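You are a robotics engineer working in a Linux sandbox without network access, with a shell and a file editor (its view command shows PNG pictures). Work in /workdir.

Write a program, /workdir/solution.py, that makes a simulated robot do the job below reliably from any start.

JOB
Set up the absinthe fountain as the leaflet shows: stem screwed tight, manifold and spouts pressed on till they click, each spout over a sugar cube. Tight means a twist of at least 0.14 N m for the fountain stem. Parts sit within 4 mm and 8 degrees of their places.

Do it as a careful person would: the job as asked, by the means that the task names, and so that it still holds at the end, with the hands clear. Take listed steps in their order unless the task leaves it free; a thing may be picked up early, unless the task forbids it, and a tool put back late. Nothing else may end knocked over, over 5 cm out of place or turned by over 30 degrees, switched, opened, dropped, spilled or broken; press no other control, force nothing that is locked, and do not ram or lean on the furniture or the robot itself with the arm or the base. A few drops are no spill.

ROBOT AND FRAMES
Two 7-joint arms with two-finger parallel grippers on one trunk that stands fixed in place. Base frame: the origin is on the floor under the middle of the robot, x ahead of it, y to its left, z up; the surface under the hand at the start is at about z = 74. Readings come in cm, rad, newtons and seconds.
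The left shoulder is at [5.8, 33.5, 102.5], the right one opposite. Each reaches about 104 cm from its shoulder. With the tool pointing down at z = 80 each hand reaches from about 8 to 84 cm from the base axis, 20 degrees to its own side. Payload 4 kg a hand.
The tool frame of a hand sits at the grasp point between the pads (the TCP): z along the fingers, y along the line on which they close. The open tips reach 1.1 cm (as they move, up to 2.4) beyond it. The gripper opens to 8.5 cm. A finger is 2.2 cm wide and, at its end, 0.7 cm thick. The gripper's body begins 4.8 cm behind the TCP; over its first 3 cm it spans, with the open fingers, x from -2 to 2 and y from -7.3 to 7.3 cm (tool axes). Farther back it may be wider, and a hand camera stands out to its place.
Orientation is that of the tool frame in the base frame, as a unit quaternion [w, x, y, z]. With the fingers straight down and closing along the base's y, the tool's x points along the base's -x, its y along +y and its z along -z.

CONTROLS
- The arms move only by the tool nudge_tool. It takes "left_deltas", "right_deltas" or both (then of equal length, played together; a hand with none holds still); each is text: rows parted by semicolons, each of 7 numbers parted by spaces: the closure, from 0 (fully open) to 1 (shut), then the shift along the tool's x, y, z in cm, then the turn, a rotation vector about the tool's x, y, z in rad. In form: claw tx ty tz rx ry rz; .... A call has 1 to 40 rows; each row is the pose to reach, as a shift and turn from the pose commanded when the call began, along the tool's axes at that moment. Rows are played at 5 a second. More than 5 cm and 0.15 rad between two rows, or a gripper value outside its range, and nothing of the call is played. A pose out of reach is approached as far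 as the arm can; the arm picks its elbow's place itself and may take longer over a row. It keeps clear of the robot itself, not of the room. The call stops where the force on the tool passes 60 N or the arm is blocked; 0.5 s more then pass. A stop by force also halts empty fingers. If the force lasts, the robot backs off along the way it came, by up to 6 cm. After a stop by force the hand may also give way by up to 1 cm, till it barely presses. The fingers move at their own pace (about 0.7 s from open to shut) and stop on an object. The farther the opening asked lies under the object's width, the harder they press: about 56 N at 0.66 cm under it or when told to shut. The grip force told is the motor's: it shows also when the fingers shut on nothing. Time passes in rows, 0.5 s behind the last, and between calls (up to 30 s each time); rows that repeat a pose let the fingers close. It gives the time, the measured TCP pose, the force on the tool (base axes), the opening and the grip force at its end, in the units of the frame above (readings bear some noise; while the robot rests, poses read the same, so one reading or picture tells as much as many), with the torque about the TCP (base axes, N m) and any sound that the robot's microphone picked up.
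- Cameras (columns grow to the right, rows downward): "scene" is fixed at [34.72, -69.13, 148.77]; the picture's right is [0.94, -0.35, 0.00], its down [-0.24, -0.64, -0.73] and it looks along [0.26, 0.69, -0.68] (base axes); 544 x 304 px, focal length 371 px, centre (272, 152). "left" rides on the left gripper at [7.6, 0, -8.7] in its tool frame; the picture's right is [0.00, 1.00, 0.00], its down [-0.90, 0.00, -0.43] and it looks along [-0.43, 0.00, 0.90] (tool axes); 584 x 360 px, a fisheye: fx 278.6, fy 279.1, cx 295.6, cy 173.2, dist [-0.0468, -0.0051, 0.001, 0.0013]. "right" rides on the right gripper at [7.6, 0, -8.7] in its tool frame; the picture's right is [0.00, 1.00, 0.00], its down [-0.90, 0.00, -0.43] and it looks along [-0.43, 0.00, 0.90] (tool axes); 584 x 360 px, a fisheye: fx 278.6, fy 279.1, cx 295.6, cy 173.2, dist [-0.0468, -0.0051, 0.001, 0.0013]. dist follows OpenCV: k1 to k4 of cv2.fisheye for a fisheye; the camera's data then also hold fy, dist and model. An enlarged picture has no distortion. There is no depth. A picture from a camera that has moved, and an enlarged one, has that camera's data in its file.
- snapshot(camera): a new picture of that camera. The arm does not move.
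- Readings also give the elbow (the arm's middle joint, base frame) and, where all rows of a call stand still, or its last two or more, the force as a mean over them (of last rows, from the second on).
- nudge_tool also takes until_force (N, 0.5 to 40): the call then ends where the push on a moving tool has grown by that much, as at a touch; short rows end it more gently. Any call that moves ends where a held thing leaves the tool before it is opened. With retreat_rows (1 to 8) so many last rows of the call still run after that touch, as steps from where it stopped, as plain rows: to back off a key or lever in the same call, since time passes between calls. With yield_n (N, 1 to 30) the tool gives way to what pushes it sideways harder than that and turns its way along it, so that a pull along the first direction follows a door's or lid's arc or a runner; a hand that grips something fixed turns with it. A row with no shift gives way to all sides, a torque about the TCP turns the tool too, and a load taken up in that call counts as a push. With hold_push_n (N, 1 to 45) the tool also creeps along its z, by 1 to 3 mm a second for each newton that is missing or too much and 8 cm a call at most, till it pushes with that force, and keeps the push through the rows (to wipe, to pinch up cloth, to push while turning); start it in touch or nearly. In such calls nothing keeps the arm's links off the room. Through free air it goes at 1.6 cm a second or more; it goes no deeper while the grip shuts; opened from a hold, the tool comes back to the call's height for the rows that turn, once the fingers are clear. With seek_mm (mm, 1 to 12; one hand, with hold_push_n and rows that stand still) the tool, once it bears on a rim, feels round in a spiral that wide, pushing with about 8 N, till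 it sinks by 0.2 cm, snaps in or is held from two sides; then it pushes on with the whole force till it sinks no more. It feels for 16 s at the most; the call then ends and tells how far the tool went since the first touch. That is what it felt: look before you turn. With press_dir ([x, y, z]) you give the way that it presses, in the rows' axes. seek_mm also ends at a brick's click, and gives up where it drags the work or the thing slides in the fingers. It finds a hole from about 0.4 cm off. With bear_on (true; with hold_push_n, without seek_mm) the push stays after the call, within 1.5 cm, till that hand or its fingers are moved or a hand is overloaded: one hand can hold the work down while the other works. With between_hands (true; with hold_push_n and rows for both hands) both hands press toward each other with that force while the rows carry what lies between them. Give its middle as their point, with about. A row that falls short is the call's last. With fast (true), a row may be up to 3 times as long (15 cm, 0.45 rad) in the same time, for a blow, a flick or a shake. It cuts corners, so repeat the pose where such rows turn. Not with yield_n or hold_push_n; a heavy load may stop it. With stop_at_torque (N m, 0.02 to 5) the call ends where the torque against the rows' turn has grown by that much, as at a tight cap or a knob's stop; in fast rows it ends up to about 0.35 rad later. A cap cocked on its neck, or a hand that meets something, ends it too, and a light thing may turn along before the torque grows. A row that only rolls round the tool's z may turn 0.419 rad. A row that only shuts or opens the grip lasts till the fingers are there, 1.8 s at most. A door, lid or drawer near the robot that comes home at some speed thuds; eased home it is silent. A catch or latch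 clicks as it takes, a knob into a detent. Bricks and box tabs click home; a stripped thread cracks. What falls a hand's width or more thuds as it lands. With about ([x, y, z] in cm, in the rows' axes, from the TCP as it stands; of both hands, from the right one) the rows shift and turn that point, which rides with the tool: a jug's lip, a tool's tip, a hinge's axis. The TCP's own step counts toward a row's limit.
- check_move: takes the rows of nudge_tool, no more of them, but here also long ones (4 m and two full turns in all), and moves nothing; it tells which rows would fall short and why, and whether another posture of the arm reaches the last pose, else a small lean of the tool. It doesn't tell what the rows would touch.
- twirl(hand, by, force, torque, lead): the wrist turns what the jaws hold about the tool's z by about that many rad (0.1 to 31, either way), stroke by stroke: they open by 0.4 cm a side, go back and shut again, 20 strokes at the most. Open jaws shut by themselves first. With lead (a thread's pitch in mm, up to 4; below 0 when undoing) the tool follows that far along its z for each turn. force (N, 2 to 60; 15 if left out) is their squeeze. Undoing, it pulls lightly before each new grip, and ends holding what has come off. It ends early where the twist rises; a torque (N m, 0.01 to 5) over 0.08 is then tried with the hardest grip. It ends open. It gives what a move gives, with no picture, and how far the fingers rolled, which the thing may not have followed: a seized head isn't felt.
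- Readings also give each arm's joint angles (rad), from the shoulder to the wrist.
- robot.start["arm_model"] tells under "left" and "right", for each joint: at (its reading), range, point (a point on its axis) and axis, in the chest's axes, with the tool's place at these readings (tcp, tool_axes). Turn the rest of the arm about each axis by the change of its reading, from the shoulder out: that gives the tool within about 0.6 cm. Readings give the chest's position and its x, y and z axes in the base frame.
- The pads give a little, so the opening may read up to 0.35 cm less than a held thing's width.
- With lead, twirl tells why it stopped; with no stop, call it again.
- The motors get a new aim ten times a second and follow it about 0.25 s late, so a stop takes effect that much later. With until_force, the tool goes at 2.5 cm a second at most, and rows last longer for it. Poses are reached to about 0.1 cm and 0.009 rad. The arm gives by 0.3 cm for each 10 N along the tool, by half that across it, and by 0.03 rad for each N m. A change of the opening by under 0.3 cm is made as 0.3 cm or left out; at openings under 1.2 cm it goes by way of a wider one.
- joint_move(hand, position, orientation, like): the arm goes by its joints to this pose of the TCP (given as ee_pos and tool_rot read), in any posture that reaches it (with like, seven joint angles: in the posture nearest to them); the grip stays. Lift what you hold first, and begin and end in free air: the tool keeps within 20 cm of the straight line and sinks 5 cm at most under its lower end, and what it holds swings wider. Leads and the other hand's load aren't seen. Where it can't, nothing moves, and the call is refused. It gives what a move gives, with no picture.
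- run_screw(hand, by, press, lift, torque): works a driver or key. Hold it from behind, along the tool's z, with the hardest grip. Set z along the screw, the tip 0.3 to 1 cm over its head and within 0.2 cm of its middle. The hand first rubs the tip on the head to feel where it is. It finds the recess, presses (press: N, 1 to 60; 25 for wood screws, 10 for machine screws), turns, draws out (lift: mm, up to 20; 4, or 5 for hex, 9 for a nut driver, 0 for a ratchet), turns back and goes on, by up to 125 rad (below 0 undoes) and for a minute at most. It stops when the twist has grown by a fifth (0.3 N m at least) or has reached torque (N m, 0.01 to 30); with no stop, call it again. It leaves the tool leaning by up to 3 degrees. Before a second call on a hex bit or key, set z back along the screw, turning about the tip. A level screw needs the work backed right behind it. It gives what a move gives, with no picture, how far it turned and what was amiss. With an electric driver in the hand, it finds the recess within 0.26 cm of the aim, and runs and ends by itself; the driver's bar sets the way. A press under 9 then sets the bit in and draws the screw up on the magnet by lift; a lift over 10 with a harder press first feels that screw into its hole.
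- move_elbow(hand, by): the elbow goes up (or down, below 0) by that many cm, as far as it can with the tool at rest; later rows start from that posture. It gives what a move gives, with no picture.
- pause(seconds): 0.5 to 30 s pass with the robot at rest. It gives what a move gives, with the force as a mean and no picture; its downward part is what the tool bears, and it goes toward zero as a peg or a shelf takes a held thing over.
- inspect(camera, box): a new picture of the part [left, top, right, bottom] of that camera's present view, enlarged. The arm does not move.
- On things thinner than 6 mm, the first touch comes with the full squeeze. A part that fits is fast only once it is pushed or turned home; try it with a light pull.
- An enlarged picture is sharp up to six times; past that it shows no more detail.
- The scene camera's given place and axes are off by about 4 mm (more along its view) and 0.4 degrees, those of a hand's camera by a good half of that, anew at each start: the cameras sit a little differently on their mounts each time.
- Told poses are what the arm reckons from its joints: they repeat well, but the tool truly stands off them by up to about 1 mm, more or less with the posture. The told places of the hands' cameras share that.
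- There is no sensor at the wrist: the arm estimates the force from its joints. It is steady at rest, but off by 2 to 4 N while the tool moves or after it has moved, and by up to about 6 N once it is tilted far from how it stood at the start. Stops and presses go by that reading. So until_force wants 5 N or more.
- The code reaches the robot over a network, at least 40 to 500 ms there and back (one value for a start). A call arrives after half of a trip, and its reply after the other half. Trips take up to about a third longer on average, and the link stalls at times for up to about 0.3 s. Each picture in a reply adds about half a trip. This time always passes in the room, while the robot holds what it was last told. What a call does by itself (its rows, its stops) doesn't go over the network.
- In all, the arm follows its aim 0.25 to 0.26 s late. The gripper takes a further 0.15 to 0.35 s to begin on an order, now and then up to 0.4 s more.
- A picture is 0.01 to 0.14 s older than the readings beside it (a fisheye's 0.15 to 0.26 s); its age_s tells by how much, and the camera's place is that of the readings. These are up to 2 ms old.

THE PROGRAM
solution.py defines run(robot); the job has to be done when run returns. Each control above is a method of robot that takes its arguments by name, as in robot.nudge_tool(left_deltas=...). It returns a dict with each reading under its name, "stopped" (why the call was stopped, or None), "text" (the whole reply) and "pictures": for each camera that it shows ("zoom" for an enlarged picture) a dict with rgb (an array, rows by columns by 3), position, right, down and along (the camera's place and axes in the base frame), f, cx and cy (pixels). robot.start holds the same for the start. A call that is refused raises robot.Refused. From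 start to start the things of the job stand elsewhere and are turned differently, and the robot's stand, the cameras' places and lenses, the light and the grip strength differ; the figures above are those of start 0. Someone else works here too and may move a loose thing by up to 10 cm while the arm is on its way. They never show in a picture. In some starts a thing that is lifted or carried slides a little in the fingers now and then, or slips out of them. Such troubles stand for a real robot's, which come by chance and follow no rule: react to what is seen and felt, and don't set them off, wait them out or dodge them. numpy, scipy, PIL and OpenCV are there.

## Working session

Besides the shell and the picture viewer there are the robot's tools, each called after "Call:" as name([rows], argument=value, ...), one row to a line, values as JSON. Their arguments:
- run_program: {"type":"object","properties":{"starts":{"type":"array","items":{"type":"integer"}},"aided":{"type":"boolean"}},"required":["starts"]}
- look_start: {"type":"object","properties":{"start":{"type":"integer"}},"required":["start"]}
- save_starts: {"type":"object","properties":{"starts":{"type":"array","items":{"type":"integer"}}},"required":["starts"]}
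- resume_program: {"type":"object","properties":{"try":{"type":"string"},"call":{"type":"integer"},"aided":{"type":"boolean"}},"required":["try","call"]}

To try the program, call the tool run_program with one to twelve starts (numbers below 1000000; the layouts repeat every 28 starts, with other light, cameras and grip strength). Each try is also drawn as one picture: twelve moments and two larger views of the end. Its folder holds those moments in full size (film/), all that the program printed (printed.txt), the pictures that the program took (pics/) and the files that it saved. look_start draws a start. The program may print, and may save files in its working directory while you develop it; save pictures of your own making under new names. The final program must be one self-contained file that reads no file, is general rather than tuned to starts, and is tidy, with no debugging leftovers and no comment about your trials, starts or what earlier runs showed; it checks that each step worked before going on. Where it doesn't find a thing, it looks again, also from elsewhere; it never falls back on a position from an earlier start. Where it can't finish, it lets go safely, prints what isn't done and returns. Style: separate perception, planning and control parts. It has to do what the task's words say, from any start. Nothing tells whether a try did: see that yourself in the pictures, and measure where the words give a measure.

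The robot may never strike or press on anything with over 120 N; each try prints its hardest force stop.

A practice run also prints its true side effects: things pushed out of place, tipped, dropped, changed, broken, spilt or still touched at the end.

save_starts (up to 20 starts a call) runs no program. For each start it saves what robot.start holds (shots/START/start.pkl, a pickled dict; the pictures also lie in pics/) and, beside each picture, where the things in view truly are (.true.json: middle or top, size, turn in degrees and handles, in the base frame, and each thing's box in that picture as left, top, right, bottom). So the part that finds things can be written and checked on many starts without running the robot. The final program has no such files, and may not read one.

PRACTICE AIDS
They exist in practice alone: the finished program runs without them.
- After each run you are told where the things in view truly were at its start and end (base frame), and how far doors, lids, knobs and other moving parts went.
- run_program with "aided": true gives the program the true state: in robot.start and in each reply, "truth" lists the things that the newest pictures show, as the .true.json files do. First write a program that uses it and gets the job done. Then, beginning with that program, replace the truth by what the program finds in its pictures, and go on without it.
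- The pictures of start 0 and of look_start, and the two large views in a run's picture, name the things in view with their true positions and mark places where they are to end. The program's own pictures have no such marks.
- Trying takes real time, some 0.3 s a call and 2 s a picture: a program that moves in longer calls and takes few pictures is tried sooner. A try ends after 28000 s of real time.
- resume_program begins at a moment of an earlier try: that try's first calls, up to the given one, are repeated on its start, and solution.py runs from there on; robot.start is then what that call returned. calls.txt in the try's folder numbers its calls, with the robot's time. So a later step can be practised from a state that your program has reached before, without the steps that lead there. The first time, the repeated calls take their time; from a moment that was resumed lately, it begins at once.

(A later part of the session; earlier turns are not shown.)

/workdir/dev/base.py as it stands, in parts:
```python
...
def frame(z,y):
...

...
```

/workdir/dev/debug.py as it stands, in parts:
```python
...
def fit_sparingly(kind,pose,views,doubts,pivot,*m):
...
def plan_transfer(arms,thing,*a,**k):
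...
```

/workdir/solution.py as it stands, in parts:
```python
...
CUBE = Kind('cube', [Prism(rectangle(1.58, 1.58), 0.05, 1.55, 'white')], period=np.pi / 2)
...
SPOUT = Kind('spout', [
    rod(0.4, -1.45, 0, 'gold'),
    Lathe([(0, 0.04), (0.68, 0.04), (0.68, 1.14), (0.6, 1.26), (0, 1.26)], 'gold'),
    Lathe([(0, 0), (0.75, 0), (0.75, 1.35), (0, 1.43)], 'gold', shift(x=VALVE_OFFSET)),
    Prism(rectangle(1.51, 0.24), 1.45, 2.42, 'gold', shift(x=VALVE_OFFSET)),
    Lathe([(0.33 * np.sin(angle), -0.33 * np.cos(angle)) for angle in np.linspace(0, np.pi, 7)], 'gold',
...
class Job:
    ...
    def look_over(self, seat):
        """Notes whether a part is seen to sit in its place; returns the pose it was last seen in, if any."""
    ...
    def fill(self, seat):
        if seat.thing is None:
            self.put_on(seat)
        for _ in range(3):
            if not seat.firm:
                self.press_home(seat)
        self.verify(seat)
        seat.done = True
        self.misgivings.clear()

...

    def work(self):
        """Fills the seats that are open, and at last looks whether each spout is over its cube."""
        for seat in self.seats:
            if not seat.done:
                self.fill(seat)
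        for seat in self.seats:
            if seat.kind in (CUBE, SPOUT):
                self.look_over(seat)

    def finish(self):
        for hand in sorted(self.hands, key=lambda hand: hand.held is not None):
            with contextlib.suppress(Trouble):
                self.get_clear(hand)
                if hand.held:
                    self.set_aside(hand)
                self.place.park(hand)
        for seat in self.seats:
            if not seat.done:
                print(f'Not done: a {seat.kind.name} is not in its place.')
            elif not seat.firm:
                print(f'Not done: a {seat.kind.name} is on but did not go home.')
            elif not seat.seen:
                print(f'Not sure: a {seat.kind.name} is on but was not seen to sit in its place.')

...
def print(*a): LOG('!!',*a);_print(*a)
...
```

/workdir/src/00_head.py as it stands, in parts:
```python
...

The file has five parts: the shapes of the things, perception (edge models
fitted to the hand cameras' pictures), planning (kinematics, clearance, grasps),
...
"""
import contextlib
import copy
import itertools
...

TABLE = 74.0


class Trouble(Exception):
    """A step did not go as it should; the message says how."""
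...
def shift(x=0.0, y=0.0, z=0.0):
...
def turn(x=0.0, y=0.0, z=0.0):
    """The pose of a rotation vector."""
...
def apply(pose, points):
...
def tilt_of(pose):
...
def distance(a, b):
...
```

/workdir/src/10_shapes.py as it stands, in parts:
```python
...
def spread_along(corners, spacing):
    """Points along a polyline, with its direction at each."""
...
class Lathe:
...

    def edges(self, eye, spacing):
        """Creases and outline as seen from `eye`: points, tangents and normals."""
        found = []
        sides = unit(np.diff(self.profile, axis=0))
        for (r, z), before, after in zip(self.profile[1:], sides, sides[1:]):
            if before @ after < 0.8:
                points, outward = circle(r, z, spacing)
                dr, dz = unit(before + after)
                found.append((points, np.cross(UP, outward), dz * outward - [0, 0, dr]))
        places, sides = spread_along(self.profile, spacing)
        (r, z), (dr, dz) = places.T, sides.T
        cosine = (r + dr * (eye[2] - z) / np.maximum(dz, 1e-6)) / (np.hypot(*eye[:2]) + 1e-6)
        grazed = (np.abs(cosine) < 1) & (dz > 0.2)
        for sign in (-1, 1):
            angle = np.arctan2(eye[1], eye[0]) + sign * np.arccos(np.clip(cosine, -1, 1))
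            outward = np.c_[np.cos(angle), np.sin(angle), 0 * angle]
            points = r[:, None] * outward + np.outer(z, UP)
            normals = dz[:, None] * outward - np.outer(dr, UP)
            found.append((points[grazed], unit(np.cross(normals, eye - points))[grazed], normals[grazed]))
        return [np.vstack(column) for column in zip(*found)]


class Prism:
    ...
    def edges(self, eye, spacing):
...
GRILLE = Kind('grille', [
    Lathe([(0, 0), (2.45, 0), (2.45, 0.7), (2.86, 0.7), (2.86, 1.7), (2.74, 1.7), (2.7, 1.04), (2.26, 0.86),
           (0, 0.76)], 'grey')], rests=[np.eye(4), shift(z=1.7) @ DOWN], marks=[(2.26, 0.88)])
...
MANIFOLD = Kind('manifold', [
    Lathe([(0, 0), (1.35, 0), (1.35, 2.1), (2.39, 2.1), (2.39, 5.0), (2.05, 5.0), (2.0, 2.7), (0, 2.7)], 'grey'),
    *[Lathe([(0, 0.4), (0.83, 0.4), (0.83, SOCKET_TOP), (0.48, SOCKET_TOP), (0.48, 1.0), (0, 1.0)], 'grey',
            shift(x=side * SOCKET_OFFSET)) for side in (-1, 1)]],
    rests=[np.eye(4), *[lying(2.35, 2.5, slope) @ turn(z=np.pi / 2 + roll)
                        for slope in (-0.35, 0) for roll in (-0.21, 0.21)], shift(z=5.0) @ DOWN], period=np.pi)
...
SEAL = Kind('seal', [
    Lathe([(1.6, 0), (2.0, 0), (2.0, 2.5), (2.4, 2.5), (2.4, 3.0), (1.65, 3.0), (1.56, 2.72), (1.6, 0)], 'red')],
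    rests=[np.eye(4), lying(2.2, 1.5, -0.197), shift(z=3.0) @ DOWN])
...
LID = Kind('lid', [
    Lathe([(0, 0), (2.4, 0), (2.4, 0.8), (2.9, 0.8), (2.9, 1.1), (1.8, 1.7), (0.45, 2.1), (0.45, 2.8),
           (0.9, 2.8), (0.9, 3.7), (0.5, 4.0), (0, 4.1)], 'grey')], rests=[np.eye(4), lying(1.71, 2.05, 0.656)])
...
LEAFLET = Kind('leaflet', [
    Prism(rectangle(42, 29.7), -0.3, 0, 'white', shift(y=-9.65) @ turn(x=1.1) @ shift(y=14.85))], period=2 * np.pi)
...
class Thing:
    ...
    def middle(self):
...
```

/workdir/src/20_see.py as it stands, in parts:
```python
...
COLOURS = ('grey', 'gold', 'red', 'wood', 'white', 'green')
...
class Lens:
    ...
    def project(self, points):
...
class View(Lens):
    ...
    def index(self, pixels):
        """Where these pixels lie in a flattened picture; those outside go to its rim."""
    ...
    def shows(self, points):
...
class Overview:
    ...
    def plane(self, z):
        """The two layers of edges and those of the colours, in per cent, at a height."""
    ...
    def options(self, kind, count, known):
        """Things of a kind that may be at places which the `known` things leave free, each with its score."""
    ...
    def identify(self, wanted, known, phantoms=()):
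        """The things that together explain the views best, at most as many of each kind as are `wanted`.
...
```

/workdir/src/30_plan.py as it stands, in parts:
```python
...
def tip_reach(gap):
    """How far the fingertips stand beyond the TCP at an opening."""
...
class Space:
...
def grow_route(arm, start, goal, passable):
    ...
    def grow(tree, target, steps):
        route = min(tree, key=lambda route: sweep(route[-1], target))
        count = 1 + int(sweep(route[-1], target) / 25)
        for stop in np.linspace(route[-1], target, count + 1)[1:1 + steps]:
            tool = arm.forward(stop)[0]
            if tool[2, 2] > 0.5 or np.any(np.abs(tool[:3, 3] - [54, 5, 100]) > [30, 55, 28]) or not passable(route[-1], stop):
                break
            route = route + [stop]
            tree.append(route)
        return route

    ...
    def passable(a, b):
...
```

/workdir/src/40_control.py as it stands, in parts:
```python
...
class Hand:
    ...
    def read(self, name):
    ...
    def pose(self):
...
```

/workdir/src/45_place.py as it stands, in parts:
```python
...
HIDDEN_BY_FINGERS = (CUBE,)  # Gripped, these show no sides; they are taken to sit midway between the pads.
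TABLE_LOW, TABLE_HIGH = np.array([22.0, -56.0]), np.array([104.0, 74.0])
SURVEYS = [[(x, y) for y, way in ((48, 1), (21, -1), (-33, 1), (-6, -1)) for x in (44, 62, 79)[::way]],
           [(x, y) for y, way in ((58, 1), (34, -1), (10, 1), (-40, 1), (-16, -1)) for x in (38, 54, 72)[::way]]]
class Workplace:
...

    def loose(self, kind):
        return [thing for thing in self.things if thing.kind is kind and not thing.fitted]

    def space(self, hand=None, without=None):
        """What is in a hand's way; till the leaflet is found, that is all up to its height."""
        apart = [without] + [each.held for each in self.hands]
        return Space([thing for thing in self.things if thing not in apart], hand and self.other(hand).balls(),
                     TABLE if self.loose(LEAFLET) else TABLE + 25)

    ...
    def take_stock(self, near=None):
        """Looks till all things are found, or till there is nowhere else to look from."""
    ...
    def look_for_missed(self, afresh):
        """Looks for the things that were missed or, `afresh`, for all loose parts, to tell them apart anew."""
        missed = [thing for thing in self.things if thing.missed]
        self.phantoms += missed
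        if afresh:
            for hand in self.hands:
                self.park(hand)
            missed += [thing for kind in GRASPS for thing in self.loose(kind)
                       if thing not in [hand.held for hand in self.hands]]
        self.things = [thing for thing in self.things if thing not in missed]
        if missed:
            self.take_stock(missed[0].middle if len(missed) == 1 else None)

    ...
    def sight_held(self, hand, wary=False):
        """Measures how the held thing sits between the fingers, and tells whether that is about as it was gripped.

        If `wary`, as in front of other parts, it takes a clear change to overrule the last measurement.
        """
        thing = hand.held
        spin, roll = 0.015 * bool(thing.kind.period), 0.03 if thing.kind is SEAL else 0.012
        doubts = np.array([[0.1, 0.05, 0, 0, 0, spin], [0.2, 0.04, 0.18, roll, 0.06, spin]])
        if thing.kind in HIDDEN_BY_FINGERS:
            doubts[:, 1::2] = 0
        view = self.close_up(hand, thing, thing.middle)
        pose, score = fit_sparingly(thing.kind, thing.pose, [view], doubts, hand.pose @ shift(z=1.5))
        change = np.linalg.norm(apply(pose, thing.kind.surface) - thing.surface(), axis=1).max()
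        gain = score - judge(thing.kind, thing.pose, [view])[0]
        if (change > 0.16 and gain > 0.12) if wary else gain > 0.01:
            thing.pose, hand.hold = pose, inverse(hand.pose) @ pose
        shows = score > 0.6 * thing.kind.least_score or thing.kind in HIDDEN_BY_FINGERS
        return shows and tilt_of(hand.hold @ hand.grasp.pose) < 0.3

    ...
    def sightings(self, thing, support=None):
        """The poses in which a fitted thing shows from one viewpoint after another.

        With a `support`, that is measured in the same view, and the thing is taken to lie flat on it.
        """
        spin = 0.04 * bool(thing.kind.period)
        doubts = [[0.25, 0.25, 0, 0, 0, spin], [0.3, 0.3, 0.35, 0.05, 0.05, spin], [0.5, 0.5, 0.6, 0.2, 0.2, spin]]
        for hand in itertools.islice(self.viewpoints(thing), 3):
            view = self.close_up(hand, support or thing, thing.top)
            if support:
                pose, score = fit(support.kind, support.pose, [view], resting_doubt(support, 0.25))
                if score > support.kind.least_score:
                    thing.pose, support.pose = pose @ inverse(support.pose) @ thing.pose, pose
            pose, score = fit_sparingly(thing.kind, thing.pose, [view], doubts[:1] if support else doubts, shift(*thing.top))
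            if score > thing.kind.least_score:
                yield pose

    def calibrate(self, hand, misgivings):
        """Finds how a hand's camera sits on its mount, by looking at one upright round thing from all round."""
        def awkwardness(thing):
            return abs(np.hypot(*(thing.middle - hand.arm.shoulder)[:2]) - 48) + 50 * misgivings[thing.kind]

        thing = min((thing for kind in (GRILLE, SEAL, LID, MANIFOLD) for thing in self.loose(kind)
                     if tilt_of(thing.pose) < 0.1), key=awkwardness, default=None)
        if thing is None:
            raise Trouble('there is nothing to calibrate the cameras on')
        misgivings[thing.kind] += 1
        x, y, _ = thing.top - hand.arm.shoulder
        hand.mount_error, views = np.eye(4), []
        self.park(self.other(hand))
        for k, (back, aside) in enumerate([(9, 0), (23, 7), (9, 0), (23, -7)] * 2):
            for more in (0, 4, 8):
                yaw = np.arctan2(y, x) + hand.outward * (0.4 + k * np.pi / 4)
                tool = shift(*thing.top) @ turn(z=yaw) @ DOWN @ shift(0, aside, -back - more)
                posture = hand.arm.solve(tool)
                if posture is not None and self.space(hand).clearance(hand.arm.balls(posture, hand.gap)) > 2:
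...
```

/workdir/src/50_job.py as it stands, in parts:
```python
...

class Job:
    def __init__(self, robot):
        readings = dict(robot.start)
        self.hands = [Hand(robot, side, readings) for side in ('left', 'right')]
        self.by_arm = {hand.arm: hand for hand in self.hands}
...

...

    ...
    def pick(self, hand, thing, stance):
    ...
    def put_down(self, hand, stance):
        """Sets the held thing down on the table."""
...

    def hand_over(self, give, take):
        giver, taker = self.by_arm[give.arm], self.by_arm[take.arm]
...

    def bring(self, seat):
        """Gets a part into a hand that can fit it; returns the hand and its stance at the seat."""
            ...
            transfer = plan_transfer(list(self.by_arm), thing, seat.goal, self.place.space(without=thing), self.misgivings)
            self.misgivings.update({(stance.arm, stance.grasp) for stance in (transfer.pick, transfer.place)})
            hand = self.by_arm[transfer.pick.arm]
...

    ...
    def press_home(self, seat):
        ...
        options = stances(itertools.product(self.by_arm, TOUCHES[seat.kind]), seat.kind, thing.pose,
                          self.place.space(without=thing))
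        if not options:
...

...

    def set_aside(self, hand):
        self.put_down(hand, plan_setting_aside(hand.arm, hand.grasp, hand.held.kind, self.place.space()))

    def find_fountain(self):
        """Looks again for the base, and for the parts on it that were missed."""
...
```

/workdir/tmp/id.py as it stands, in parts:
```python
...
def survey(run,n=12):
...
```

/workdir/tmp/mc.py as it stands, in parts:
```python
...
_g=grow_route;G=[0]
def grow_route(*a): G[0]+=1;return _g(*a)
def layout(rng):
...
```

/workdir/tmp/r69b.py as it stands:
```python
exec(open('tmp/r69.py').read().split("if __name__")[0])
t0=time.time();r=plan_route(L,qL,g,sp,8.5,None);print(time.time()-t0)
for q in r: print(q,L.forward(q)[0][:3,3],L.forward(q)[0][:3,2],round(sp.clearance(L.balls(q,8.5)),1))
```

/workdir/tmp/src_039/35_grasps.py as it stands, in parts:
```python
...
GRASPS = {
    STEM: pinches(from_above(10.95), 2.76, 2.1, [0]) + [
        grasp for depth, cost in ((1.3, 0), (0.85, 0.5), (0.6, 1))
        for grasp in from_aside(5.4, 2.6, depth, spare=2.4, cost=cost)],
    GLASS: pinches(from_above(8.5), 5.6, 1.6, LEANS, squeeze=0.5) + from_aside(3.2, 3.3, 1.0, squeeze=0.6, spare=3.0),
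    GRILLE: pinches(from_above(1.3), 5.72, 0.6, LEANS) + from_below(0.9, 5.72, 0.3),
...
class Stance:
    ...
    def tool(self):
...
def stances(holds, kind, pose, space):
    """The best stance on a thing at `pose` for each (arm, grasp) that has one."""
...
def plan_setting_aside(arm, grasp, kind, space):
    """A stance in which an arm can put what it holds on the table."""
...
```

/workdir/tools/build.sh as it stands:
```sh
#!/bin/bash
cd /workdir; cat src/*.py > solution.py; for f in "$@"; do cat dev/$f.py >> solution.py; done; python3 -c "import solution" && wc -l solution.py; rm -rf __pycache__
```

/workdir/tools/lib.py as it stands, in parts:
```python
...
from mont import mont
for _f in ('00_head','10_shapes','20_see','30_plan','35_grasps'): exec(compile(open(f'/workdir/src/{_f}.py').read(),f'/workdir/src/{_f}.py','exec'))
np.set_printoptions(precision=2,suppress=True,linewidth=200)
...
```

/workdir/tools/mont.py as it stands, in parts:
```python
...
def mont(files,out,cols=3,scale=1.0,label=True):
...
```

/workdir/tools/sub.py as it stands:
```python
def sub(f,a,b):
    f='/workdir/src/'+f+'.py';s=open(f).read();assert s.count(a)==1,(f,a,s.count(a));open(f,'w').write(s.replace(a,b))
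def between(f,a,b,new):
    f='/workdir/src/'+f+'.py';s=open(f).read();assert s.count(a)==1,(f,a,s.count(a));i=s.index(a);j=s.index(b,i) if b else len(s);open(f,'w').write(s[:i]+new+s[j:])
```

```bash
cd /workdir; cat > tmp/e1.py <<'EOF'
exec(open('/workdir/tools/sub.py').read())
f='45_place'
sub(f,"""            doubts[:, 1::2] = 0
""","""            doubts = [[0.1, 0, 0, 0, 0, 0]]
""")
sub(f,"doubts = np.array([[0.1, 0.05, 0, 0, 0, spin], [0.2, 0.04, 0.18, roll, 0.06, spin]])","doubts = [[0.1, 0.05, 0, 0, 0, spin], [0.2, 0.04, 0.18, roll, 0.06, spin]]")
sub(f,"def space(self, hand=None, without=None):","def space(self, hand=None, without=()):")
sub(f,"apart = [without] + [each.held for each in self.hands]","apart = [*without] + [each.held for each in self.hands]")
sub(f,"""    def loose(self, kind):
        return [thing for thing in self.things if thing.kind is kind and not thing.fitted]
""","""    def loose(self, *kinds):
        return [thing for thing in self.things if thing.kind in kinds and not thing.fitted]
""")
sub(f,"""            missed += [thing for kind in GRASPS for thing in self.loose(kind)
                       if thing not in [hand.held for hand in self.hands]]
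""","""            missed += [thing for thing in self.loose(*GRASPS) if thing not in [hand.held for hand in self.hands]]
""")
sub(f,"""        thing = min((thing for kind in (GRILLE, SEAL, LID, MANIFOLD) for thing in self.loose(kind)
                     if tilt_of(thing.pose) < 0.1), key=awkwardness, default=None)
""","""        upright = [thing for thing in self.loose(GRILLE, SEAL, LID, MANIFOLD) if tilt_of(thing.pose) < 0.1]
        thing = min(upright, key=awkwardness, default=None)
""")
f='50_job'
between(f,"    def bring(self, seat):","            self.misgivings.update(",'''    def easiest_pick(self, thing, *ignored):
        holds, space = itertools.product(self.by_arm, GRASPS[thing.kind]), self.place.space(without=(thing, *ignored))
        return min(stances(holds, thing.kind, thing.pose, space).values(), key=lambda stance: stance.cost, default=None)

    def make_room(self, thing):
        """Sets a loose part aside if it keeps both hands from a thing."""
        if self.easiest_pick(thing) is None:
            for other in sorted(self.place.loose(*GRASPS), key=lambda other: distance(other.pose, thing.pose))[1:4]:
                stance = self.easiest_pick(thing, other) and self.easiest_pick(other)
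                if stance:
                    self.pick(self.by_arm[stance.arm], other, stance)
                    self.set_aside(self.by_arm[stance.arm])
                    return

    def bring(self, seat):
        """Gets a part into a hand that can fit it; returns the hand and its stance at the seat."""
        thing = min(self.place.loose(seat.kind), key=lambda thing: distance(thing.pose, seat.goal), default=None)
        if thing is None:
            self.place.take_stock()
            raise Trouble(f'a {seat.kind.name} had to be looked for again')
        self.make_room(thing)
        for _ in range(3):
            space = self.place.space(without=[thing])
            transfer = plan_transfer(list(self.by_arm), thing, seat.goal, space, self.misgivings)
''')
sub(f,"self.place.space(without=thing))","self.place.space(without=[thing]))")
sub(f,"""    def set_aside(self, hand):
        self.put_down(hand, plan_setting_aside(hand.arm, hand.grasp, hand.held.kind, self.place.space()))

""","")
sub(f,"""    def hand_over(self, give, take):""","""    def set_aside(self, hand):
        self.put_down(hand, plan_setting_aside(hand.arm, hand.grasp, hand.held.kind, self.place.space()))

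    def hand_over(self, give, take):""")
EOF
python3 tmp/e1.py; grep -n "without=" src/*.py dev/*.py | cut -c1-140
```

```text
src/45_place.py:27:    def space(self, hand=None, without=()):
src/50_job.py:134:        holds, space = itertools.product(self.by_arm, GRASPS[thing.kind]), self.place.space(without=(thing, *ignored))
src/50_job.py:155:            space = self.place.space(without=[thing])
src/50_job.py:246:                          self.place.space(without=[thing]))
dev/drop.py:8:                    space=place.space(without=thing)
dev/top.py:3:    kind=thing.kind;place=self.place;arms=list(self.by_arm);space=place.space(without=thing)
dev/top.py:34:    holds=list(itertools.product(self.by_arm,GRASPS[GLOBE]));space=place.space(without=thing);picks=stances(holds,GLOBE,thing.
```

```bash
cd /workdir; cat > tmp/lf2.py <<'EOF'
exec(open('/workdir/tmp/id.py').read().split("if __name__")[0])
ims=[]
for run in sys.argv[1:]:
    o=survey(run);t=o.identify({LEAFLET:1},[])[0];F=t.pose@LEAFLET.solids[0].frame
    y,x=np.mgrid[14.85:-14.85:340j,-21:21:480j];P=apply(F,np.dstack([x,y,0*x]));best=np.zeros(x.shape);im=np.zeros((*x.shape,3),np.uint8)
    for v in o.views:
        px=v.project(P).astype(np.float32);d=v.eye-P;r=np.linalg.norm(d,axis=2);w=v.shows(P)*(d@F[:3,2])/r**3
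        m=w>best;im[m]=cv2.remap(v.rgb,px,None,cv2.INTER_CUBIC)[m];best=np.maximum(best,w)
    ims.append(im[:,:,::-1].copy())
mont(ims,'/workdir/tmp/m.png',3,1)
EOF
python3 tmp/lf2.py 040_start{64,65,66,67,68,85}
```

```text
(no output)
```

View /workdir/tmp/m.png

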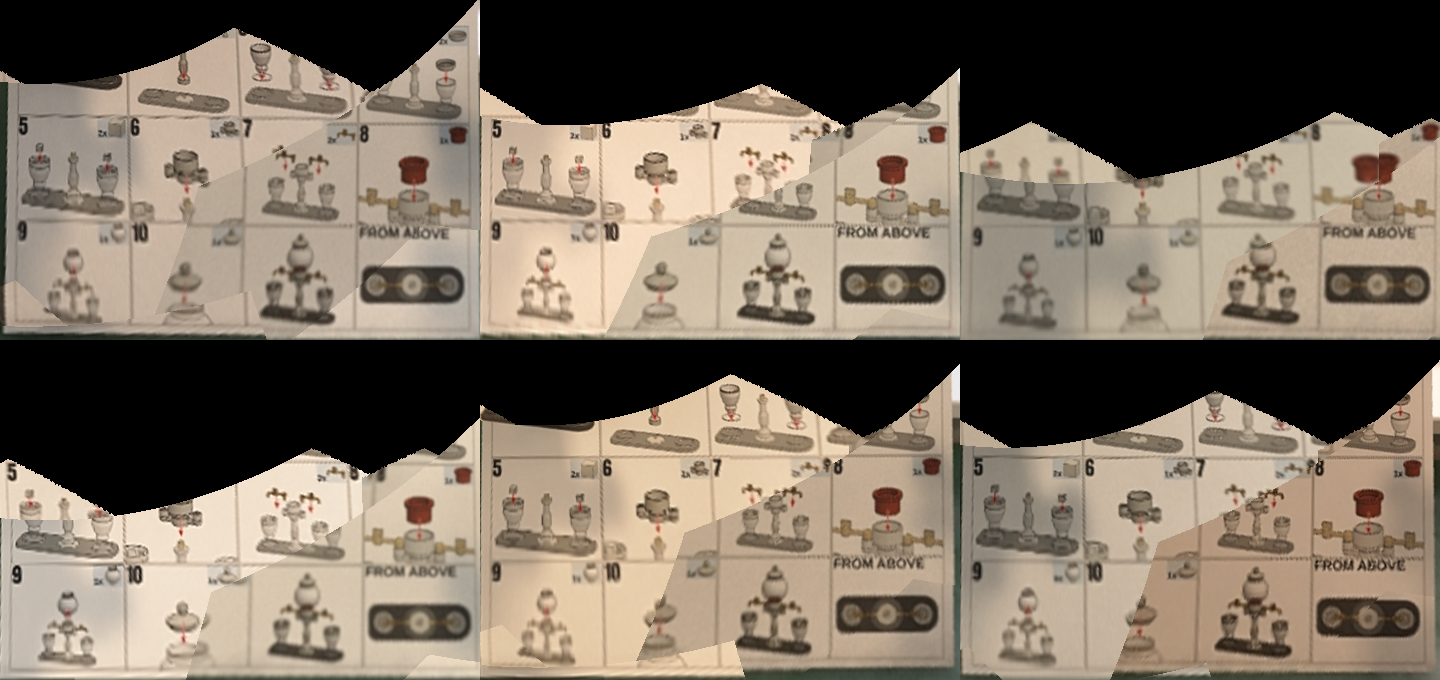

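```bash
cd /workdir; cat > tmp/e1.py <<'EOF'
exec(open('/workdir/tools/sub.py').read())
f='50_job'
between(f,"    def work(self):","    def finish(self):",'''    def work(self):
        """Fills the seats that are open, and at last looks whether each spout is over its cube.

        A setback may have upset a cube, so those that have no spout over them yet are checked anew.
        """
        cubes, spouts = ([seat for seat in self.seats if seat.kind is kind] for kind in (CUBE, SPOUT))
        for cube, spout in zip(cubes, spouts):
            cube.done &= spout.thing is not None
        for seat in self.seats:
            if not seat.done:
                self.fill(seat)
        for seat in cubes + spouts:
            self.look_over(seat)

''')
sub(f,"""            if not seat.done:
                print(f'Not done: a {seat.kind.name} is not in its place.')""","""            if seat.thing is None:
                print(f'Not done: a {seat.kind.name} is not in its place.')""")
EOF
python3 tmp/e1.py; awk 'length>120{print FILENAME":"FNR": "$0}' src/*.py; tools/build.sh; python3 - <<'EOF'
import ast,re,collections
s=open('/workdir/solution.py').read();t=ast.parse(s)
names=collections.Counter(re.findall(r'[A-Za-z_][A-Za-z_0-9]*',s))
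for n in ast.walk(t):
    if isinstance(n,(ast.FunctionDef,ast.ClassDef)) and names[n.name]<2: print('unused',n.name)
    if isinstance(n,ast.Name) and isinstance(n.ctx,ast.Store) and names[n.id]<2: print('unused var',n.id,n.lineno)
    if isinstance(n,ast.Attribute) and isinstance(n.ctx,ast.Store) and names[n.attr]<2: print('unused attr',n.attr,n.lineno)
    if isinstance(n,ast.FunctionDef):
        used={m.id for m in ast.walk(n) if isinstance(m,ast.Name) and isinstance(m.ctx,ast.Load)}
        for a in n.args.args:
            if a.arg not in used and a.arg!='self': print('unused arg',n.name,a.arg)
        for m in ast.walk(n):
            if isinstance(m,ast.Name) and isinstance(m.ctx,ast.Store) and m.id not in used and m.id!='_': print('unused local',n.name,m.id)
EOF
```

```text
src/20_see.py:314:         return thing.middle[0] < self.FARTHEST and self.plane(TABLE)[2 + COLOURS.index('green'), rows, columns].mean() > 40
src/30_plan.py:149:             if tool[2, 2] > 0.5 or np.any(np.abs(tool[:3, 3] - [54, 5, 100]) > [30, 55, 28]) or not passable(route[-1], stop):
src/35_grasps.py:10:             options.append((abs(lean - 0.15) * 6 + abs(posture[6]) + 0.2 * np.abs(posture - joints).max() + 4 * hidden, tool))
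src/35_grasps.py:131:     tips = [(x, side * (grasp.width / 2 + y), tip_reach(grasp.width)) for x in (-1.1, 1.1) for y in (0, 0.7) for side in (-1, 1)]
src/35_grasps.py:175:     for z, x, y, forward, attitude in itertools.product((16, 22, 28), (40, 48), (0, -10, 10, -20), (0.2, 0.7), attitudes):
src/40_control.py:87:         poses = [self.aim @ shift(*way[:3, 3] * share) @ turn(*spin * share) for share in np.arange(1, count + 1) / count]
src/45_place.py:202:             pose, score = fit_sparingly(thing.kind, thing.pose, [view], doubts[:1] if support else doubts, shift(*thing.top))
2012 solution.py
unused arg edges eye
```

```bash
cd /workdir; cat > tmp/e1.py <<'EOF'
exec(open('/workdir/tools/sub.py').read())
sub('20_see',"""        return thing.middle[0] < self.FARTHEST and self.plane(TABLE)[2 + COLOURS.index('green'), rows, columns].mean() > 40
""","""        bare = self.plane(TABLE)[2 + COLOURS.index('green'), rows, columns].mean()
        return thing.middle[0] < self.FARTHEST and bare > 40
""")
sub('30_plan',"""            tool = arm.forward(stop)[0]
            if tool[2, 2] > 0.5 or np.any(np.abs(tool[:3, 3] - [54, 5, 100]) > [30, 55, 28]) or not passable(route[-1], stop):
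                break
""","""            if not (over_table(arm.forward(stop)[0]) and passable(route[-1], stop)):
                break
""")
sub('30_plan','''def grow_route(''','''def over_table(tool):
    """Whether a tool pose is in the space over the table, where nothing unknown stands, and does not point up."""
    x, y, z = tool[:3, 3]
    return TABLE_LOW[0] < x < 84 and TABLE_LOW[1] + 6 < y < TABLE_HIGH[1] - 14 and z < TABLE + 54 and tool[2, 2] < 0.5


def grow_route(''')
sub('45_place',"TABLE_LOW, TABLE_HIGH = np.array([22.0, -56.0]), np.array([104.0, 74.0])\n","")
sub('00_head',"TABLE = 74.0\n","TABLE = 74.0\nTABLE_LOW, TABLE_HIGH = np.array([22.0, -56.0]), np.array([104.0, 74.0])\n")
f='35_grasps'
sub(f,"""            options.append((abs(lean - 0.15) * 6 + abs(posture[6]) + 0.2 * np.abs(posture - joints).max() + 4 * hidden, tool))
""","""            cost = 6 * abs(lean - 0.15) + abs(posture[6]) + 0.2 * np.abs(posture - joints).max() + 4 * hidden
            options.append((cost, tool))
""")
sub(f,"""    tips = [(x, side * (grasp.width / 2 + y), tip_reach(grasp.width)) for x in (-1.1, 1.1) for y in (0, 0.7) for side in (-1, 1)]
""","""    tips = [(x, side * (grasp.width / 2 + y), tip_reach(grasp.width))
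            for x in (-1.1, 1.1) for y in (0, 0.7) for side in (-1, 1)]
""")
sub(f,"""    for z, x, y, forward, attitude in itertools.product((16, 22, 28), (40, 48), (0, -10, 10, -20), (0.2, 0.7), attitudes):
""","""    places = itertools.product((16, 22, 28), (40, 48), (0, -10, 10, -20), (0.2, 0.7))
    for (z, x, y, forward), attitude in itertools.product(places, attitudes):
""")
sub('40_control',"""        poses = [self.aim @ shift(*way[:3, 3] * share) @ turn(*spin * share) for share in np.arange(1, count + 1) / count]
""","""        shares = np.arange(1, count + 1) / count
        poses = [self.aim @ shift(*way[:3, 3] * share) @ turn(*spin * share) for share in shares]
""")
sub('45_place',"""            pose, score = fit_sparingly(thing.kind, thing.pose, [view], doubts[:1] if support else doubts, shift(*thing.top))
""","""            pose, score = fit_sparingly(thing.kind, thing.pose, [view], doubts, shift(*thing.top))
""")
sub('45_place',"""        doubts = [[0.25, 0.25, 0, 0, 0, spin], [0.3, 0.3, 0.35, 0.05, 0.05, spin], [0.5, 0.5, 0.6, 0.2, 0.2, spin]]
""","""        doubts = [[0.25, 0.25, 0, 0, 0, spin]]
        if support is None:
            doubts += [[0.3, 0.3, 0.35, 0.05, 0.05, spin], [0.5, 0.5, 0.6, 0.2, 0.2, spin]]
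""")
between('00_head','The file has five parts','"""\nimport contextlib','''The file has these parts: geometry and the shapes of the things; perception (edge
models fitted to the hand cameras' pictures); planning (kinematics, routes, grasps);
control (the hands); the looking that keeps track of the things; and the job itself.
Lengths are in cm, angles in rad, forces in N; a pose is a 4 x 4 matrix in the
robot's base frame.
''')
sub('50_job',"""class Job:
    def __init__""",'''class Job:
    """Fills the seats one by one; after a setback it looks at the table again and goes on."""

    def __init__''')
sub('10_shapes',"""    def edges(self, eye, spacing):
        wall, along = spread_along(self.loop, spacing)
""",'''    def edges(self, eye, spacing):
        """The creases, which are the same from any `eye`: points, tangents and normals."""
        wall, along = spread_along(self.loop, spacing)
''')
EOF
python3 tmp/e1.py; awk 'length>120{print FILENAME":"FNR": "$0}' src/*.py; python3 tmp/r69b.py | tail -n +4; sed -i 's/without=thing/without=[thing]/' dev/*.py; tools/build.sh debug
```

```text
0.3372058868408203
[ 0.12  0.1   0.    2.01  0.62 -0.26  2.26] [ 65.27  20.92 118.72] [ 0.91 -0.27 -0.31] 9.5
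[-0.45 -0.01  0.    1.83  0.    1.33  2.69] [ 33.  46. 106.] [ 0.  0. -1.] 9.5
2105 solution.py
```

Call:
run_program(starts=[69,86,87,88,89,90,91,92], aided=true)

```text
start 69: the program ran to its end; ended at 1050 s after 463 calls; force stops 0; side effects: none; picture: runs/041_start69/film.png
truly, at the start (base frame, cm): fountain base middle [61.0, 10.2, 75.5], turned 168.0 degrees; absinthe glass middle [64.2, 34.6, 78.4], turned -26.0 degrees; sugar grille middle [42.7, 24.5, 74.8], turned 47.0 degrees; sugar cube middle [67.2, -6.1, 76.8], turned -99.0 degrees; absinthe glass middle [71.8, 50.3, 78.4], turned 42.0 degrees; sugar grille middle [53.2, 35.3, 74.8], turned -117.0 degrees; sugar cube middle [67.1, -9.9, 76.8], turned -85.0 degrees; drip spout middle [39.9, -13.3, 74.7], turned 161.0 degrees; drip spout middle [79.5, -13.4, 74.7], turned -156.0 degrees; rubber seal middle [45.8, -26.5, 75.5], turned -72.0 degrees; water globe middle [72.6, -27.2, 79.5], turned -63.0 degrees; fountain lid middle [46.8, -2.2, 76.0], turned -178.0 degrees; fountain stem middle [61.9, 24.0, 75.6], turned -11.0 degrees; manifold middle [37.9, 10.2, 76.5], turned -133.0 degrees; spout block middle [65.9, -8.0, 75.0], turned -92.0 degrees; fountain leaflet middle [87.9, 15.0, 87.3], turned -90.0 degrees
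truly, at the end (base frame, cm): fountain base middle [61.0, 10.2, 75.5], turned 168.0 degrees; absinthe glass middle [51.5, 12.2, 79.6], turned -53.0 degrees; sugar grille middle [51.5, 12.3, 84.1], turned 35.0 degrees; sugar cube middle [51.5, 12.3, 84.8], turned -12.0 degrees; absinthe glass middle [70.7, 8.2, 79.6], turned 1.0 degrees; sugar grille middle [70.7, 8.2, 84.1], turned -129.0 degrees; sugar cube middle [70.7, 8.4, 84.8], turned -102.0 degrees; drip spout middle [54.7, 11.6, 90.0], turned 168.0 degrees; drip spout middle [67.4, 8.9, 90.0], turned -12.0 degrees; rubber seal middle [61.0, 10.2, 90.9], turned 38.0 degrees; water globe middle [61.0, 10.2, 96.1], turned -30.0 degrees; fountain lid middle [61.1, 10.2, 102.9], turned -160.0 degrees; fountain stem middle [61.0, 10.2, 82.0], turned -97.0 degrees; manifold middle [61.0, 10.2, 89.3], turned 168.0 degrees; violet bottle middle [59.0, -67.5, 81.0], turned -60.0 degrees

start 86: the program ran to its end; ended at 1259 s after 568 calls; force stops 0; side effects: none; picture: runs/041_start86/film.png
truly, at the start (base frame, cm): fountain base middle [46.9, 18.4, 75.5], turned 5.0 degrees; absinthe glass middle [43.0, 36.5, 78.4], turned -150.0 degrees; sugar grille middle [75.9, 23.2, 74.8], turned -31.0 degrees; sugar cube middle [73.0, -5.6, 76.8], turned -97.0 degrees; absinthe glass middle [60.9, 63.2, 78.4], turned 105.0 degrees; sugar grille middle [55.5, 38.5, 74.8], turned 51.0 degrees; sugar cube middle [73.0, -9.4, 76.8], turned -83.0 degrees; drip spout middle [78.9, 0.4, 74.7], turned -104.0 degrees; drip spout middle [39.4, -7.3, 74.7], turned 111.0 degrees; rubber seal middle [49.9, -17.9, 75.5], turned -144.0 degrees; water globe middle [69.1, -30.8, 79.5], turned 30.0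 degrees; fountain lid middle [46.1, -30.8, 76.0], turned -6.0 degrees; fountain stem middle [70.4, 9.4, 75.6], turned 107.0 degrees; manifold middle [57.3, -2.5, 76.5], turned -30.0 degrees; spout block middle [71.8, -7.5, 75.0], turned -90.0 degrees
truly, at the end (base frame, cm): fountain base middle [46.9, 18.3, 75.5], turned 5.0 degrees; absinthe glass middle [56.6, 19.3, 79.6], turned -160.0 degrees; sugar grille middle [56.7, 19.4, 84.1], turned -25.0 degrees; sugar cube middle [56.7, 19.4, 84.8], turned -87.0 degrees; absinthe glass middle [37.1, 17.4, 79.6], turned 50.0 degrees; sugar grille middle [55.5, 38.5, 74.8], turned 51.0 degrees; sugar cube middle [43.6, 0.1, 74.8], turned -90.0 degrees; drip spout middle [78.9, 0.4, 74.7], turned -104.0 degrees; drip spout middle [39.4, -7.3, 74.7], turned 111.0 degrees; rubber seal middle [49.9, -17.9, 75.5], turned -144.0 degrees; water globe middle [69.1, -30.8, 79.5], turned 30.0 degrees; fountain lid middle [37.1, 17.3, 85.2], turned 58.0 degrees; fountain stem middle [46.9, 18.3, 82.0], turned 110.0 degrees; manifold middle [57.3, -2.5, 76.5], turned -30.0 degrees
Setback: something is in the way of the cube.
Setback: something is in the way of the cube.
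Setback: something is in the way of the cube.
Setback: something is in the way of the cube.
Setback: something is in the way of the cube.
Setback: something is in the way of the cube.
Setback: something is in the way of the cube.
Setback: something is in the way of the cube.
Setback: something is in the way of the cube.
Setback: something is in the way of the cube.
Not done: a cube is not in its place.
Not done: a manifold is not in its place.
Not done: a spout is not in its place.
Not done: a spout is not in its place.
Not done: a seal is not in its place.
Not done: a globe is not in its place.
Not done: a lid is not in its place.

start 87: the program ran to its end; ended at 1406 s after 557 calls; force stops 0; side effects: none; picture: runs/041_start87/film.png
truly, at the start (base frame, cm): fountain base middle [43.7, 10.5, 75.5], turned -1.0 degrees; absinthe glass middle [64.0, 16.6, 78.4], turned 123.0 degrees; sugar grille middle [52.2, 23.0, 74.8], turned 173.0 degrees; sugar cube middle [65.9, -8.5, 76.8], turned -96.0 degrees; absinthe glass middle [53.5, 50.0, 78.4], turned -34.0 degrees; sugar grille middle [54.7, 62.6, 74.8], turned 90.0 degrees; sugar cube middle [66.0, -12.3, 76.8], turned -82.0 degrees; drip spout middle [65.1, 7.6, 74.7], turned -32.0 degrees; drip spout middle [53.8, -5.5, 74.7], turned 119.0 degrees; rubber seal middle [62.3, -33.9, 75.5], turned 130.0 degrees; water globe middle [54.6, -18.0, 79.5], turned -180.0 degrees; fountain lid middle [41.0, -12.3, 76.0], turned -82.0 degrees; fountain stem middle [57.7, 36.5, 75.6], turned 66.0 degrees; manifold middle [76.5, -18.5, 76.5], turned 77.0 degrees; spout block middle [64.8, -10.5, 75.0], turned -89.0 degrees; fountain leaflet middle [84.6, 15.5, 87.3], turned -90.0 degrees
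truly, at the end (base frame, cm): fountain base middle [43.7, 10.4, 75.5], turned -2.0 degrees; absinthe glass middle [53.5, 10.2, 79.6], turned 108.0 degrees; sugar grille middle [53.5, 10.1, 84.1], turned 160.0 degrees; sugar cube middle [53.4, 10.0, 84.8], turned -89.0 degrees; absinthe glass middle [34.0, 10.6, 79.6], turned -95.0 degrees; sugar grille middle [34.1, 10.7, 84.1], turned 30.0 degrees; sugar cube middle [33.9, 10.7, 84.8], turned -1.0 degrees; drip spout middle [37.2, 10.5, 90.0], turned 178.0 degrees; drip spout middle [50.2, 10.2, 90.0], turned -2.0 degrees; rubber seal middle [43.7, 10.4, 90.9], turned 177.0 degrees; water globe middle [43.7, 10.4, 96.1], turned -151.0 degrees; fountain lid middle [43.7, 10.5, 102.9], turned -69.0 degrees; fountain stem middle [43.7, 10.4, 82.0], turned 120.0 degrees; manifold middle [43.7, 10.4, 89.3], turned 179.0 degrees; violet bottle middle [59.0, -67.5, 81.0], turned -60.0 degrees
truly, parts that move: second window handle turns from 0 (shut) to 90 (open) degrees: 0 at the start, 0 to 0 on the way, 0 at the end
Setback: the manifold is not where it was.
Setback: the left fingers did not close on the spout.

start 88: the program ran to its end; ended at 1235 s after 506 calls; force stops 0; side effects: none; picture: runs/041_start88/film.png
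truly, at the start (base frame, cm): fountain base middle [46.7, 2.0, 75.5], turned -40.0 degrees; absinthe glass middle [75.5, 1.7, 78.4], turned 165.0 degrees; sugar grille middle [58.6, 30.1, 74.8], turned -17.0 degrees; sugar cube middle [78.4, -19.1, 76.8], turned -98.0 degrees; absinthe glass middle [61.4, 39.6, 78.4], turned 56.0 degrees; sugar grille middle [67.1, 22.1, 74.8], turned 100.0 degrees; sugar cube middle [78.4, -22.9, 76.8], turned -84.0 degrees; drip spout middle [67.2, -12.1, 74.7], turned 14.0 degrees; drip spout middle [71.3, -37.2, 74.7], turned -71.0 degrees; rubber seal middle [50.5, -25.5, 75.5], turned -17.0 degrees; water globe middle [52.2, -45.0, 79.5], turned -64.0 degrees; fountain lid middle [58.4, -32.9, 76.0], turned -93.0 degrees; fountain stem middle [73.6, 9.1, 75.6], turned 2.0 degrees; manifold middle [48.0, -17.1, 76.5], turned -16.0 degrees; spout block middle [77.2, -20.9, 75.0], turned -91.0 degrees
truly, at the end (base frame, cm): fountain base middle [46.7, 2.0, 75.5], turned -41.0 degrees; absinthe glass middle [39.3, 8.4, 79.6], turned 154.0 degrees; sugar grille middle [39.4, 8.4, 84.1], turned -56.0 degrees; absinthe glass middle [54.2, -4.5, 79.6], turned 16.0 degrees; sugar grille middle [54.3, -4.5, 84.1], turned 75.0 degrees; sugar cube middle [54.3, -4.5, 84.8], turned -40.0 degrees; drip spout middle [41.9, 6.3, 90.0], turned 139.0 degrees; drip spout middle [51.6, -2.3, 90.0], turned -41.0 degrees; rubber seal middle [46.8, 2.0, 90.9], turned 20.0 degrees; water globe middle [46.7, 2.1, 96.1], turned -16.0 degrees; fountain lid middle [46.8, 2.1, 102.9], turned -60.0 degrees; fountain stem middle [46.7, 2.0, 82.0], turned 121.0 degrees; manifold middle [46.7, 2.0, 89.3], turned -42.0 degrees

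start 89: the program ran to its end; ended at 1865 s after 629 calls; force stops 0; side effects: none; picture: runs/041_start89/film.png
truly, at the start (base frame, cm): fountain base middle [70.7, 15.0, 75.5], turned 82.0 degrees; absinthe glass middle [75.2, 47.8, 78.4], turned -43.0 degrees; sugar grille middle [58.4, -2.2, 74.8], turned 108.0 degrees; sugar cube middle [70.5, -13.5, 76.8], turned -82.0 degrees; absinthe glass middle [45.7, 22.9, 78.4], turned -152.0 degrees; sugar grille middle [73.4, 36.3, 74.8], turned 90.0 degrees; sugar cube middle [71.5, -17.1, 76.8], turned -68.0 degrees; drip spout middle [57.9, 6.4, 74.7], turned 26.0 degrees; drip spout middle [78.2, -14.9, 74.7], turned -77.0 degrees; rubber seal middle [63.9, -30.4, 75.5], turned -153.0 degrees; water globe middle [74.8, -32.3, 79.5], turned -19.0 degrees; fountain lid middle [39.5, -14.3, 76.0], turned -39.0 degrees; fountain stem middle [47.3, 34.0, 75.6], turned -133.0 degrees; manifold middle [56.7, -14.4, 76.5], turned 29.0 degrees; spout block middle [69.8, -15.6, 75.0], turned -75.0 degrees
truly, at the end (base frame, cm): fountain base middle [70.7, 15.0, 75.5], turned 82.0 degrees; absinthe glass middle [72.1, 24.7, 79.6], turned -81.0 degrees; sugar grille middle [69.4, 5.2, 84.1], turned 114.0 degrees; sugar cube middle [72.2, 24.5, 84.8], turned -8.0 degrees; absinthe glass middle [69.4, 5.2, 79.6], turned -165.0 degrees; sugar grille middle [72.1, 24.6, 84.1], turned 82.0 degrees; sugar cube middle [69.4, 5.4, 84.8], turned -99.0 degrees; drip spout middle [71.4, 21.5, 90.0], turned 84.0 degrees; drip spout middle [62.5, 5.7, 75.1], turned 123.0 degrees; rubber seal middle [63.9, -30.4, 75.5], turned -153.0 degrees; water globe middle [74.8, -32.3, 79.5], turned -19.0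 degrees; fountain lid middle [39.5, -14.3, 76.0], turned -39.0 degrees; fountain stem middle [70.7, 15.0, 82.0], turned -111.0 degrees; manifold middle [70.7, 15.0, 89.3], turned 84.0 degrees
Setback: the spout slipped out of the left hand.
Setback: the spout lies otherwise than it seemed.
Setback: no hand gets at the spout.
Setback: the spout lies otherwise than it seemed.
Setback: no hand gets at the spout.
Setback: the spout lies otherwise than it seemed.
Setback: no hand gets at the spout.
Setback: the spout is not where it was.
Setback: no hand gets at the spout.
Setback: a spout had to be looked for again.
Not done: a spout is not in its place.
Not done: a seal is not in its place.
Not done: a globe is not in its place.
Not done: a lid is not in its place.

start 90: the program ran to its end; ended at 994 s after 482 calls; force stops 0; side effects: none; picture: runs/041_start90/film.png
truly, at the start (base frame, cm): fountain base middle [48.9, 14.3, 75.5], turned 2.0 degrees; absinthe glass middle [65.4, 26.4, 78.4], turned -155.0 degrees; sugar grille middle [50.7, 44.6, 74.8], turned -39.0 degrees; sugar cube middle [74.2, -2.3, 76.8], turned -91.0 degrees; absinthe glass middle [50.8, 58.0, 78.4], turned 119.0 degrees; sugar grille middle [73.3, 45.3, 74.8], turned -26.0 degrees; sugar cube middle [74.6, -6.1, 76.8], turned -77.0 degrees; drip spout middle [76.1, 28.8, 74.7], turned -115.0 degrees; drip spout middle [72.5, 10.3, 74.7], turned -19.0 degrees; rubber seal middle [38.4, -12.1, 75.5], turned -142.0 degrees; water globe middle [60.7, -13.4, 79.5], turned -97.0 degrees; fountain lid middle [73.4, -34.1, 76.0], turned -109.0 degrees; fountain stem middle [57.1, 2.5, 75.6], turned -166.0 degrees; manifold middle [56.8, -26.1, 76.5], turned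 -98.0 degrees
truly, at the end (base frame, cm): fountain base middle [48.9, 14.3, 75.5], turned 1.0 degrees; absinthe glass middle [58.7, 14.4, 79.6], turned -168.0 degrees; sugar grille middle [58.7, 14.5, 84.1], turned -66.0 degrees; sugar cube middle [58.7, 14.6, 84.8], turned -88.0 degrees; absinthe glass middle [39.2, 14.2, 79.6], turned 61.0 degrees; sugar grille middle [39.2, 14.2, 84.1], turned -69.0 degrees; sugar cube middle [39.2, 14.3, 84.8], turned 3.0 degrees; drip spout middle [42.5, 14.2, 90.0], turned -178.0 degrees; drip spout middle [55.4, 14.5, 90.0], turned 2.0 degrees; rubber seal middle [49.0, 14.3, 90.9], turned -106.0 degrees; water globe middle [49.0, 14.3, 96.1], turned -65.0 degrees; fountain lid middle [49.0, 14.3, 102.9], turned -63.0 degrees; fountain stem middle [48.9, 14.3, 82.0], turned -88.0 degrees; manifold middle [48.9, 14.3, 89.3], turned 1.0 degrees

start 91: the program ran to its end; ended at 1320 s after 503 calls; force stops 0; side effects: none; picture: runs/041_start91/film.png
truly, at the start (base frame, cm): fountain base middle [57.4, 20.8, 75.5], turned -179.0 degrees; absinthe glass middle [85.9, 37.2, 78.4], turned 162.0 degrees; sugar grille middle [47.6, 36.7, 74.8], turned -9.0 degrees; sugar cube middle [72.8, -9.9, 76.8], turned -96.0 degrees; absinthe glass middle [65.1, 47.6, 78.4], turned 53.0 degrees; sugar grille middle [38.0, 41.1, 74.8], turned 90.0 degrees; sugar cube middle [72.9, -13.7, 76.8], turned -82.0 degrees; drip spout middle [55.6, 6.2, 74.7], turned 47.0 degrees; drip spout middle [34.0, -10.1, 74.7], turned -98.0 degrees; rubber seal middle [43.6, -12.8, 75.5], turned 23.0 degrees; water globe middle [62.9, -29.9, 79.5], turned -89.0 degrees; fountain lid middle [62.3, -7.1, 76.0],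 turned -108.0 degrees; fountain stem middle [64.7, 35.1, 75.6], turned 74.0 degrees; manifold middle [66.6, 8.8, 76.5], turned -10.0 degrees; spout block middle [71.6, -11.9, 75.0], turned -89.0 degrees
truly, at the end (base frame, cm): fountain base middle [57.4, 20.8, 75.5], turned -179.0 degrees; absinthe glass middle [67.3, 21.0, 79.6], turned 147.0 degrees; sugar grille middle [67.4, 21.0, 84.1], turned -23.0 degrees; sugar cube middle [67.4, 20.9, 84.8], turned -89.0 degrees; absinthe glass middle [47.5, 20.7, 79.6], turned 21.0 degrees; sugar grille middle [47.5, 20.7, 84.1], turned 61.0 degrees; sugar cube middle [47.3, 20.7, 84.8], turned -1.0 degrees; drip spout middle [63.9, 20.8, 90.0], turned 0.0 degrees; drip spout middle [51.0, 20.7, 90.0], turned -179.0 degrees; rubber seal middle [57.5, 20.7, 90.9], turned 54.0 degrees; water globe middle [57.5, 20.8, 96.1], turned -43.0 degrees; fountain lid middle [57.5, 20.7, 102.9], turned -92.0 degrees; fountain stem middle [57.4, 20.8, 82.0], turned -97.0 degrees; manifold middle [57.4, 20.8, 89.3], turned 0.0 degrees
Setback: the left hand met something on its way to the glass.

start 92: the program ran to its end; ended at 2488 s after 1018 calls; force stops 0; side effects: none; picture: runs/041_start92/film.png
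truly, at the start (base frame, cm): fountain base middle [43.6, 13.1, 75.5], turned 15.0 degrees; absinthe glass middle [66.3, 23.8, 78.4], turned -168.0 degrees; sugar grille middle [65.6, 9.2, 74.8], turned -146.0 degrees; sugar cube middle [68.4, -15.2, 76.8], turned -80.0 degrees; absinthe glass middle [59.4, 40.4, 78.4], turned 69.0 degrees; sugar grille middle [43.4, 29.9, 74.8], turned 134.0 degrees; sugar cube middle [69.5, -18.9, 76.8], turned -66.0 degrees; drip spout middle [52.6, -36.2, 74.7], turned -55.0 degrees; drip spout middle [52.9, -24.4, 74.7], turned -21.0 degrees; rubber seal middle [54.6, -12.9, 75.5], turned -85.0 degrees; water globe middle [81.9, -29.3, 79.5], turned -152.0 degrees; fountain lid middle [40.8, -19.7, 76.0], turned 67.0 degrees; fountain stem middle [58.8, -1.3, 75.6], turned -151.0 degrees; manifold middle [41.8, -6.1, 76.5], turned 146.0 degrees; spout block middle [67.8, -17.4, 75.0], turned -73.0 degrees; fountain leaflet middle [85.6, 4.7, 87.3], turned -92.0 degrees
truly, at the end (base frame, cm): fountain base middle [43.6, 13.1, 75.5], turned 15.0 degrees; absinthe glass middle [53.0, 15.6, 79.6], turned -168.0 degrees; sugar grille middle [53.0, 15.7, 84.1], turned -148.0 degrees; sugar cube middle [53.1, 15.8, 84.8], turned -77.0 degrees; absinthe glass middle [34.3, 10.6, 79.6], turned 7.0 degrees; sugar grille middle [34.3, 10.6, 84.1], turned 89.0 degrees; sugar cube middle [34.4, 10.7, 84.8], turned -75.0 degrees; drip spout middle [37.6, 10.6, 90.0], turned -157.0 degrees; drip spout middle [49.6, 15.6, 90.0], turned 22.0 degrees; rubber seal middle [43.6, 12.8, 92.8], turned -61.0 degrees; water globe middle [81.9, -29.3, 79.5], turned -152.0 degrees; fountain lid middle [40.8, -19.7, 76.0], turned 67.0 degrees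; fountain stem middle [43.6, 13.1, 82.0], turned -77.0 degrees; manifold middle [43.6, 13.1, 89.3], turned -158.0 degrees
Setback: the seal does not sit as it should.
Setback: the right hand met something on its way to the seal.
Setback: a seal had to be looked for again.
Setback: no hand gets at the seal.
Setback: no hand gets at the seal.
Setback: the seal is not where it was.
Setback: a seal had to be looked for again.
Setback: a seal had to be looked for again.
Setback: a seal had to be looked for again.
Setback: no hand gets at the seal.
Not done: a seal is not in its place.
Not done: a globe is not in its place.
Not done: a lid is not in its place.
```

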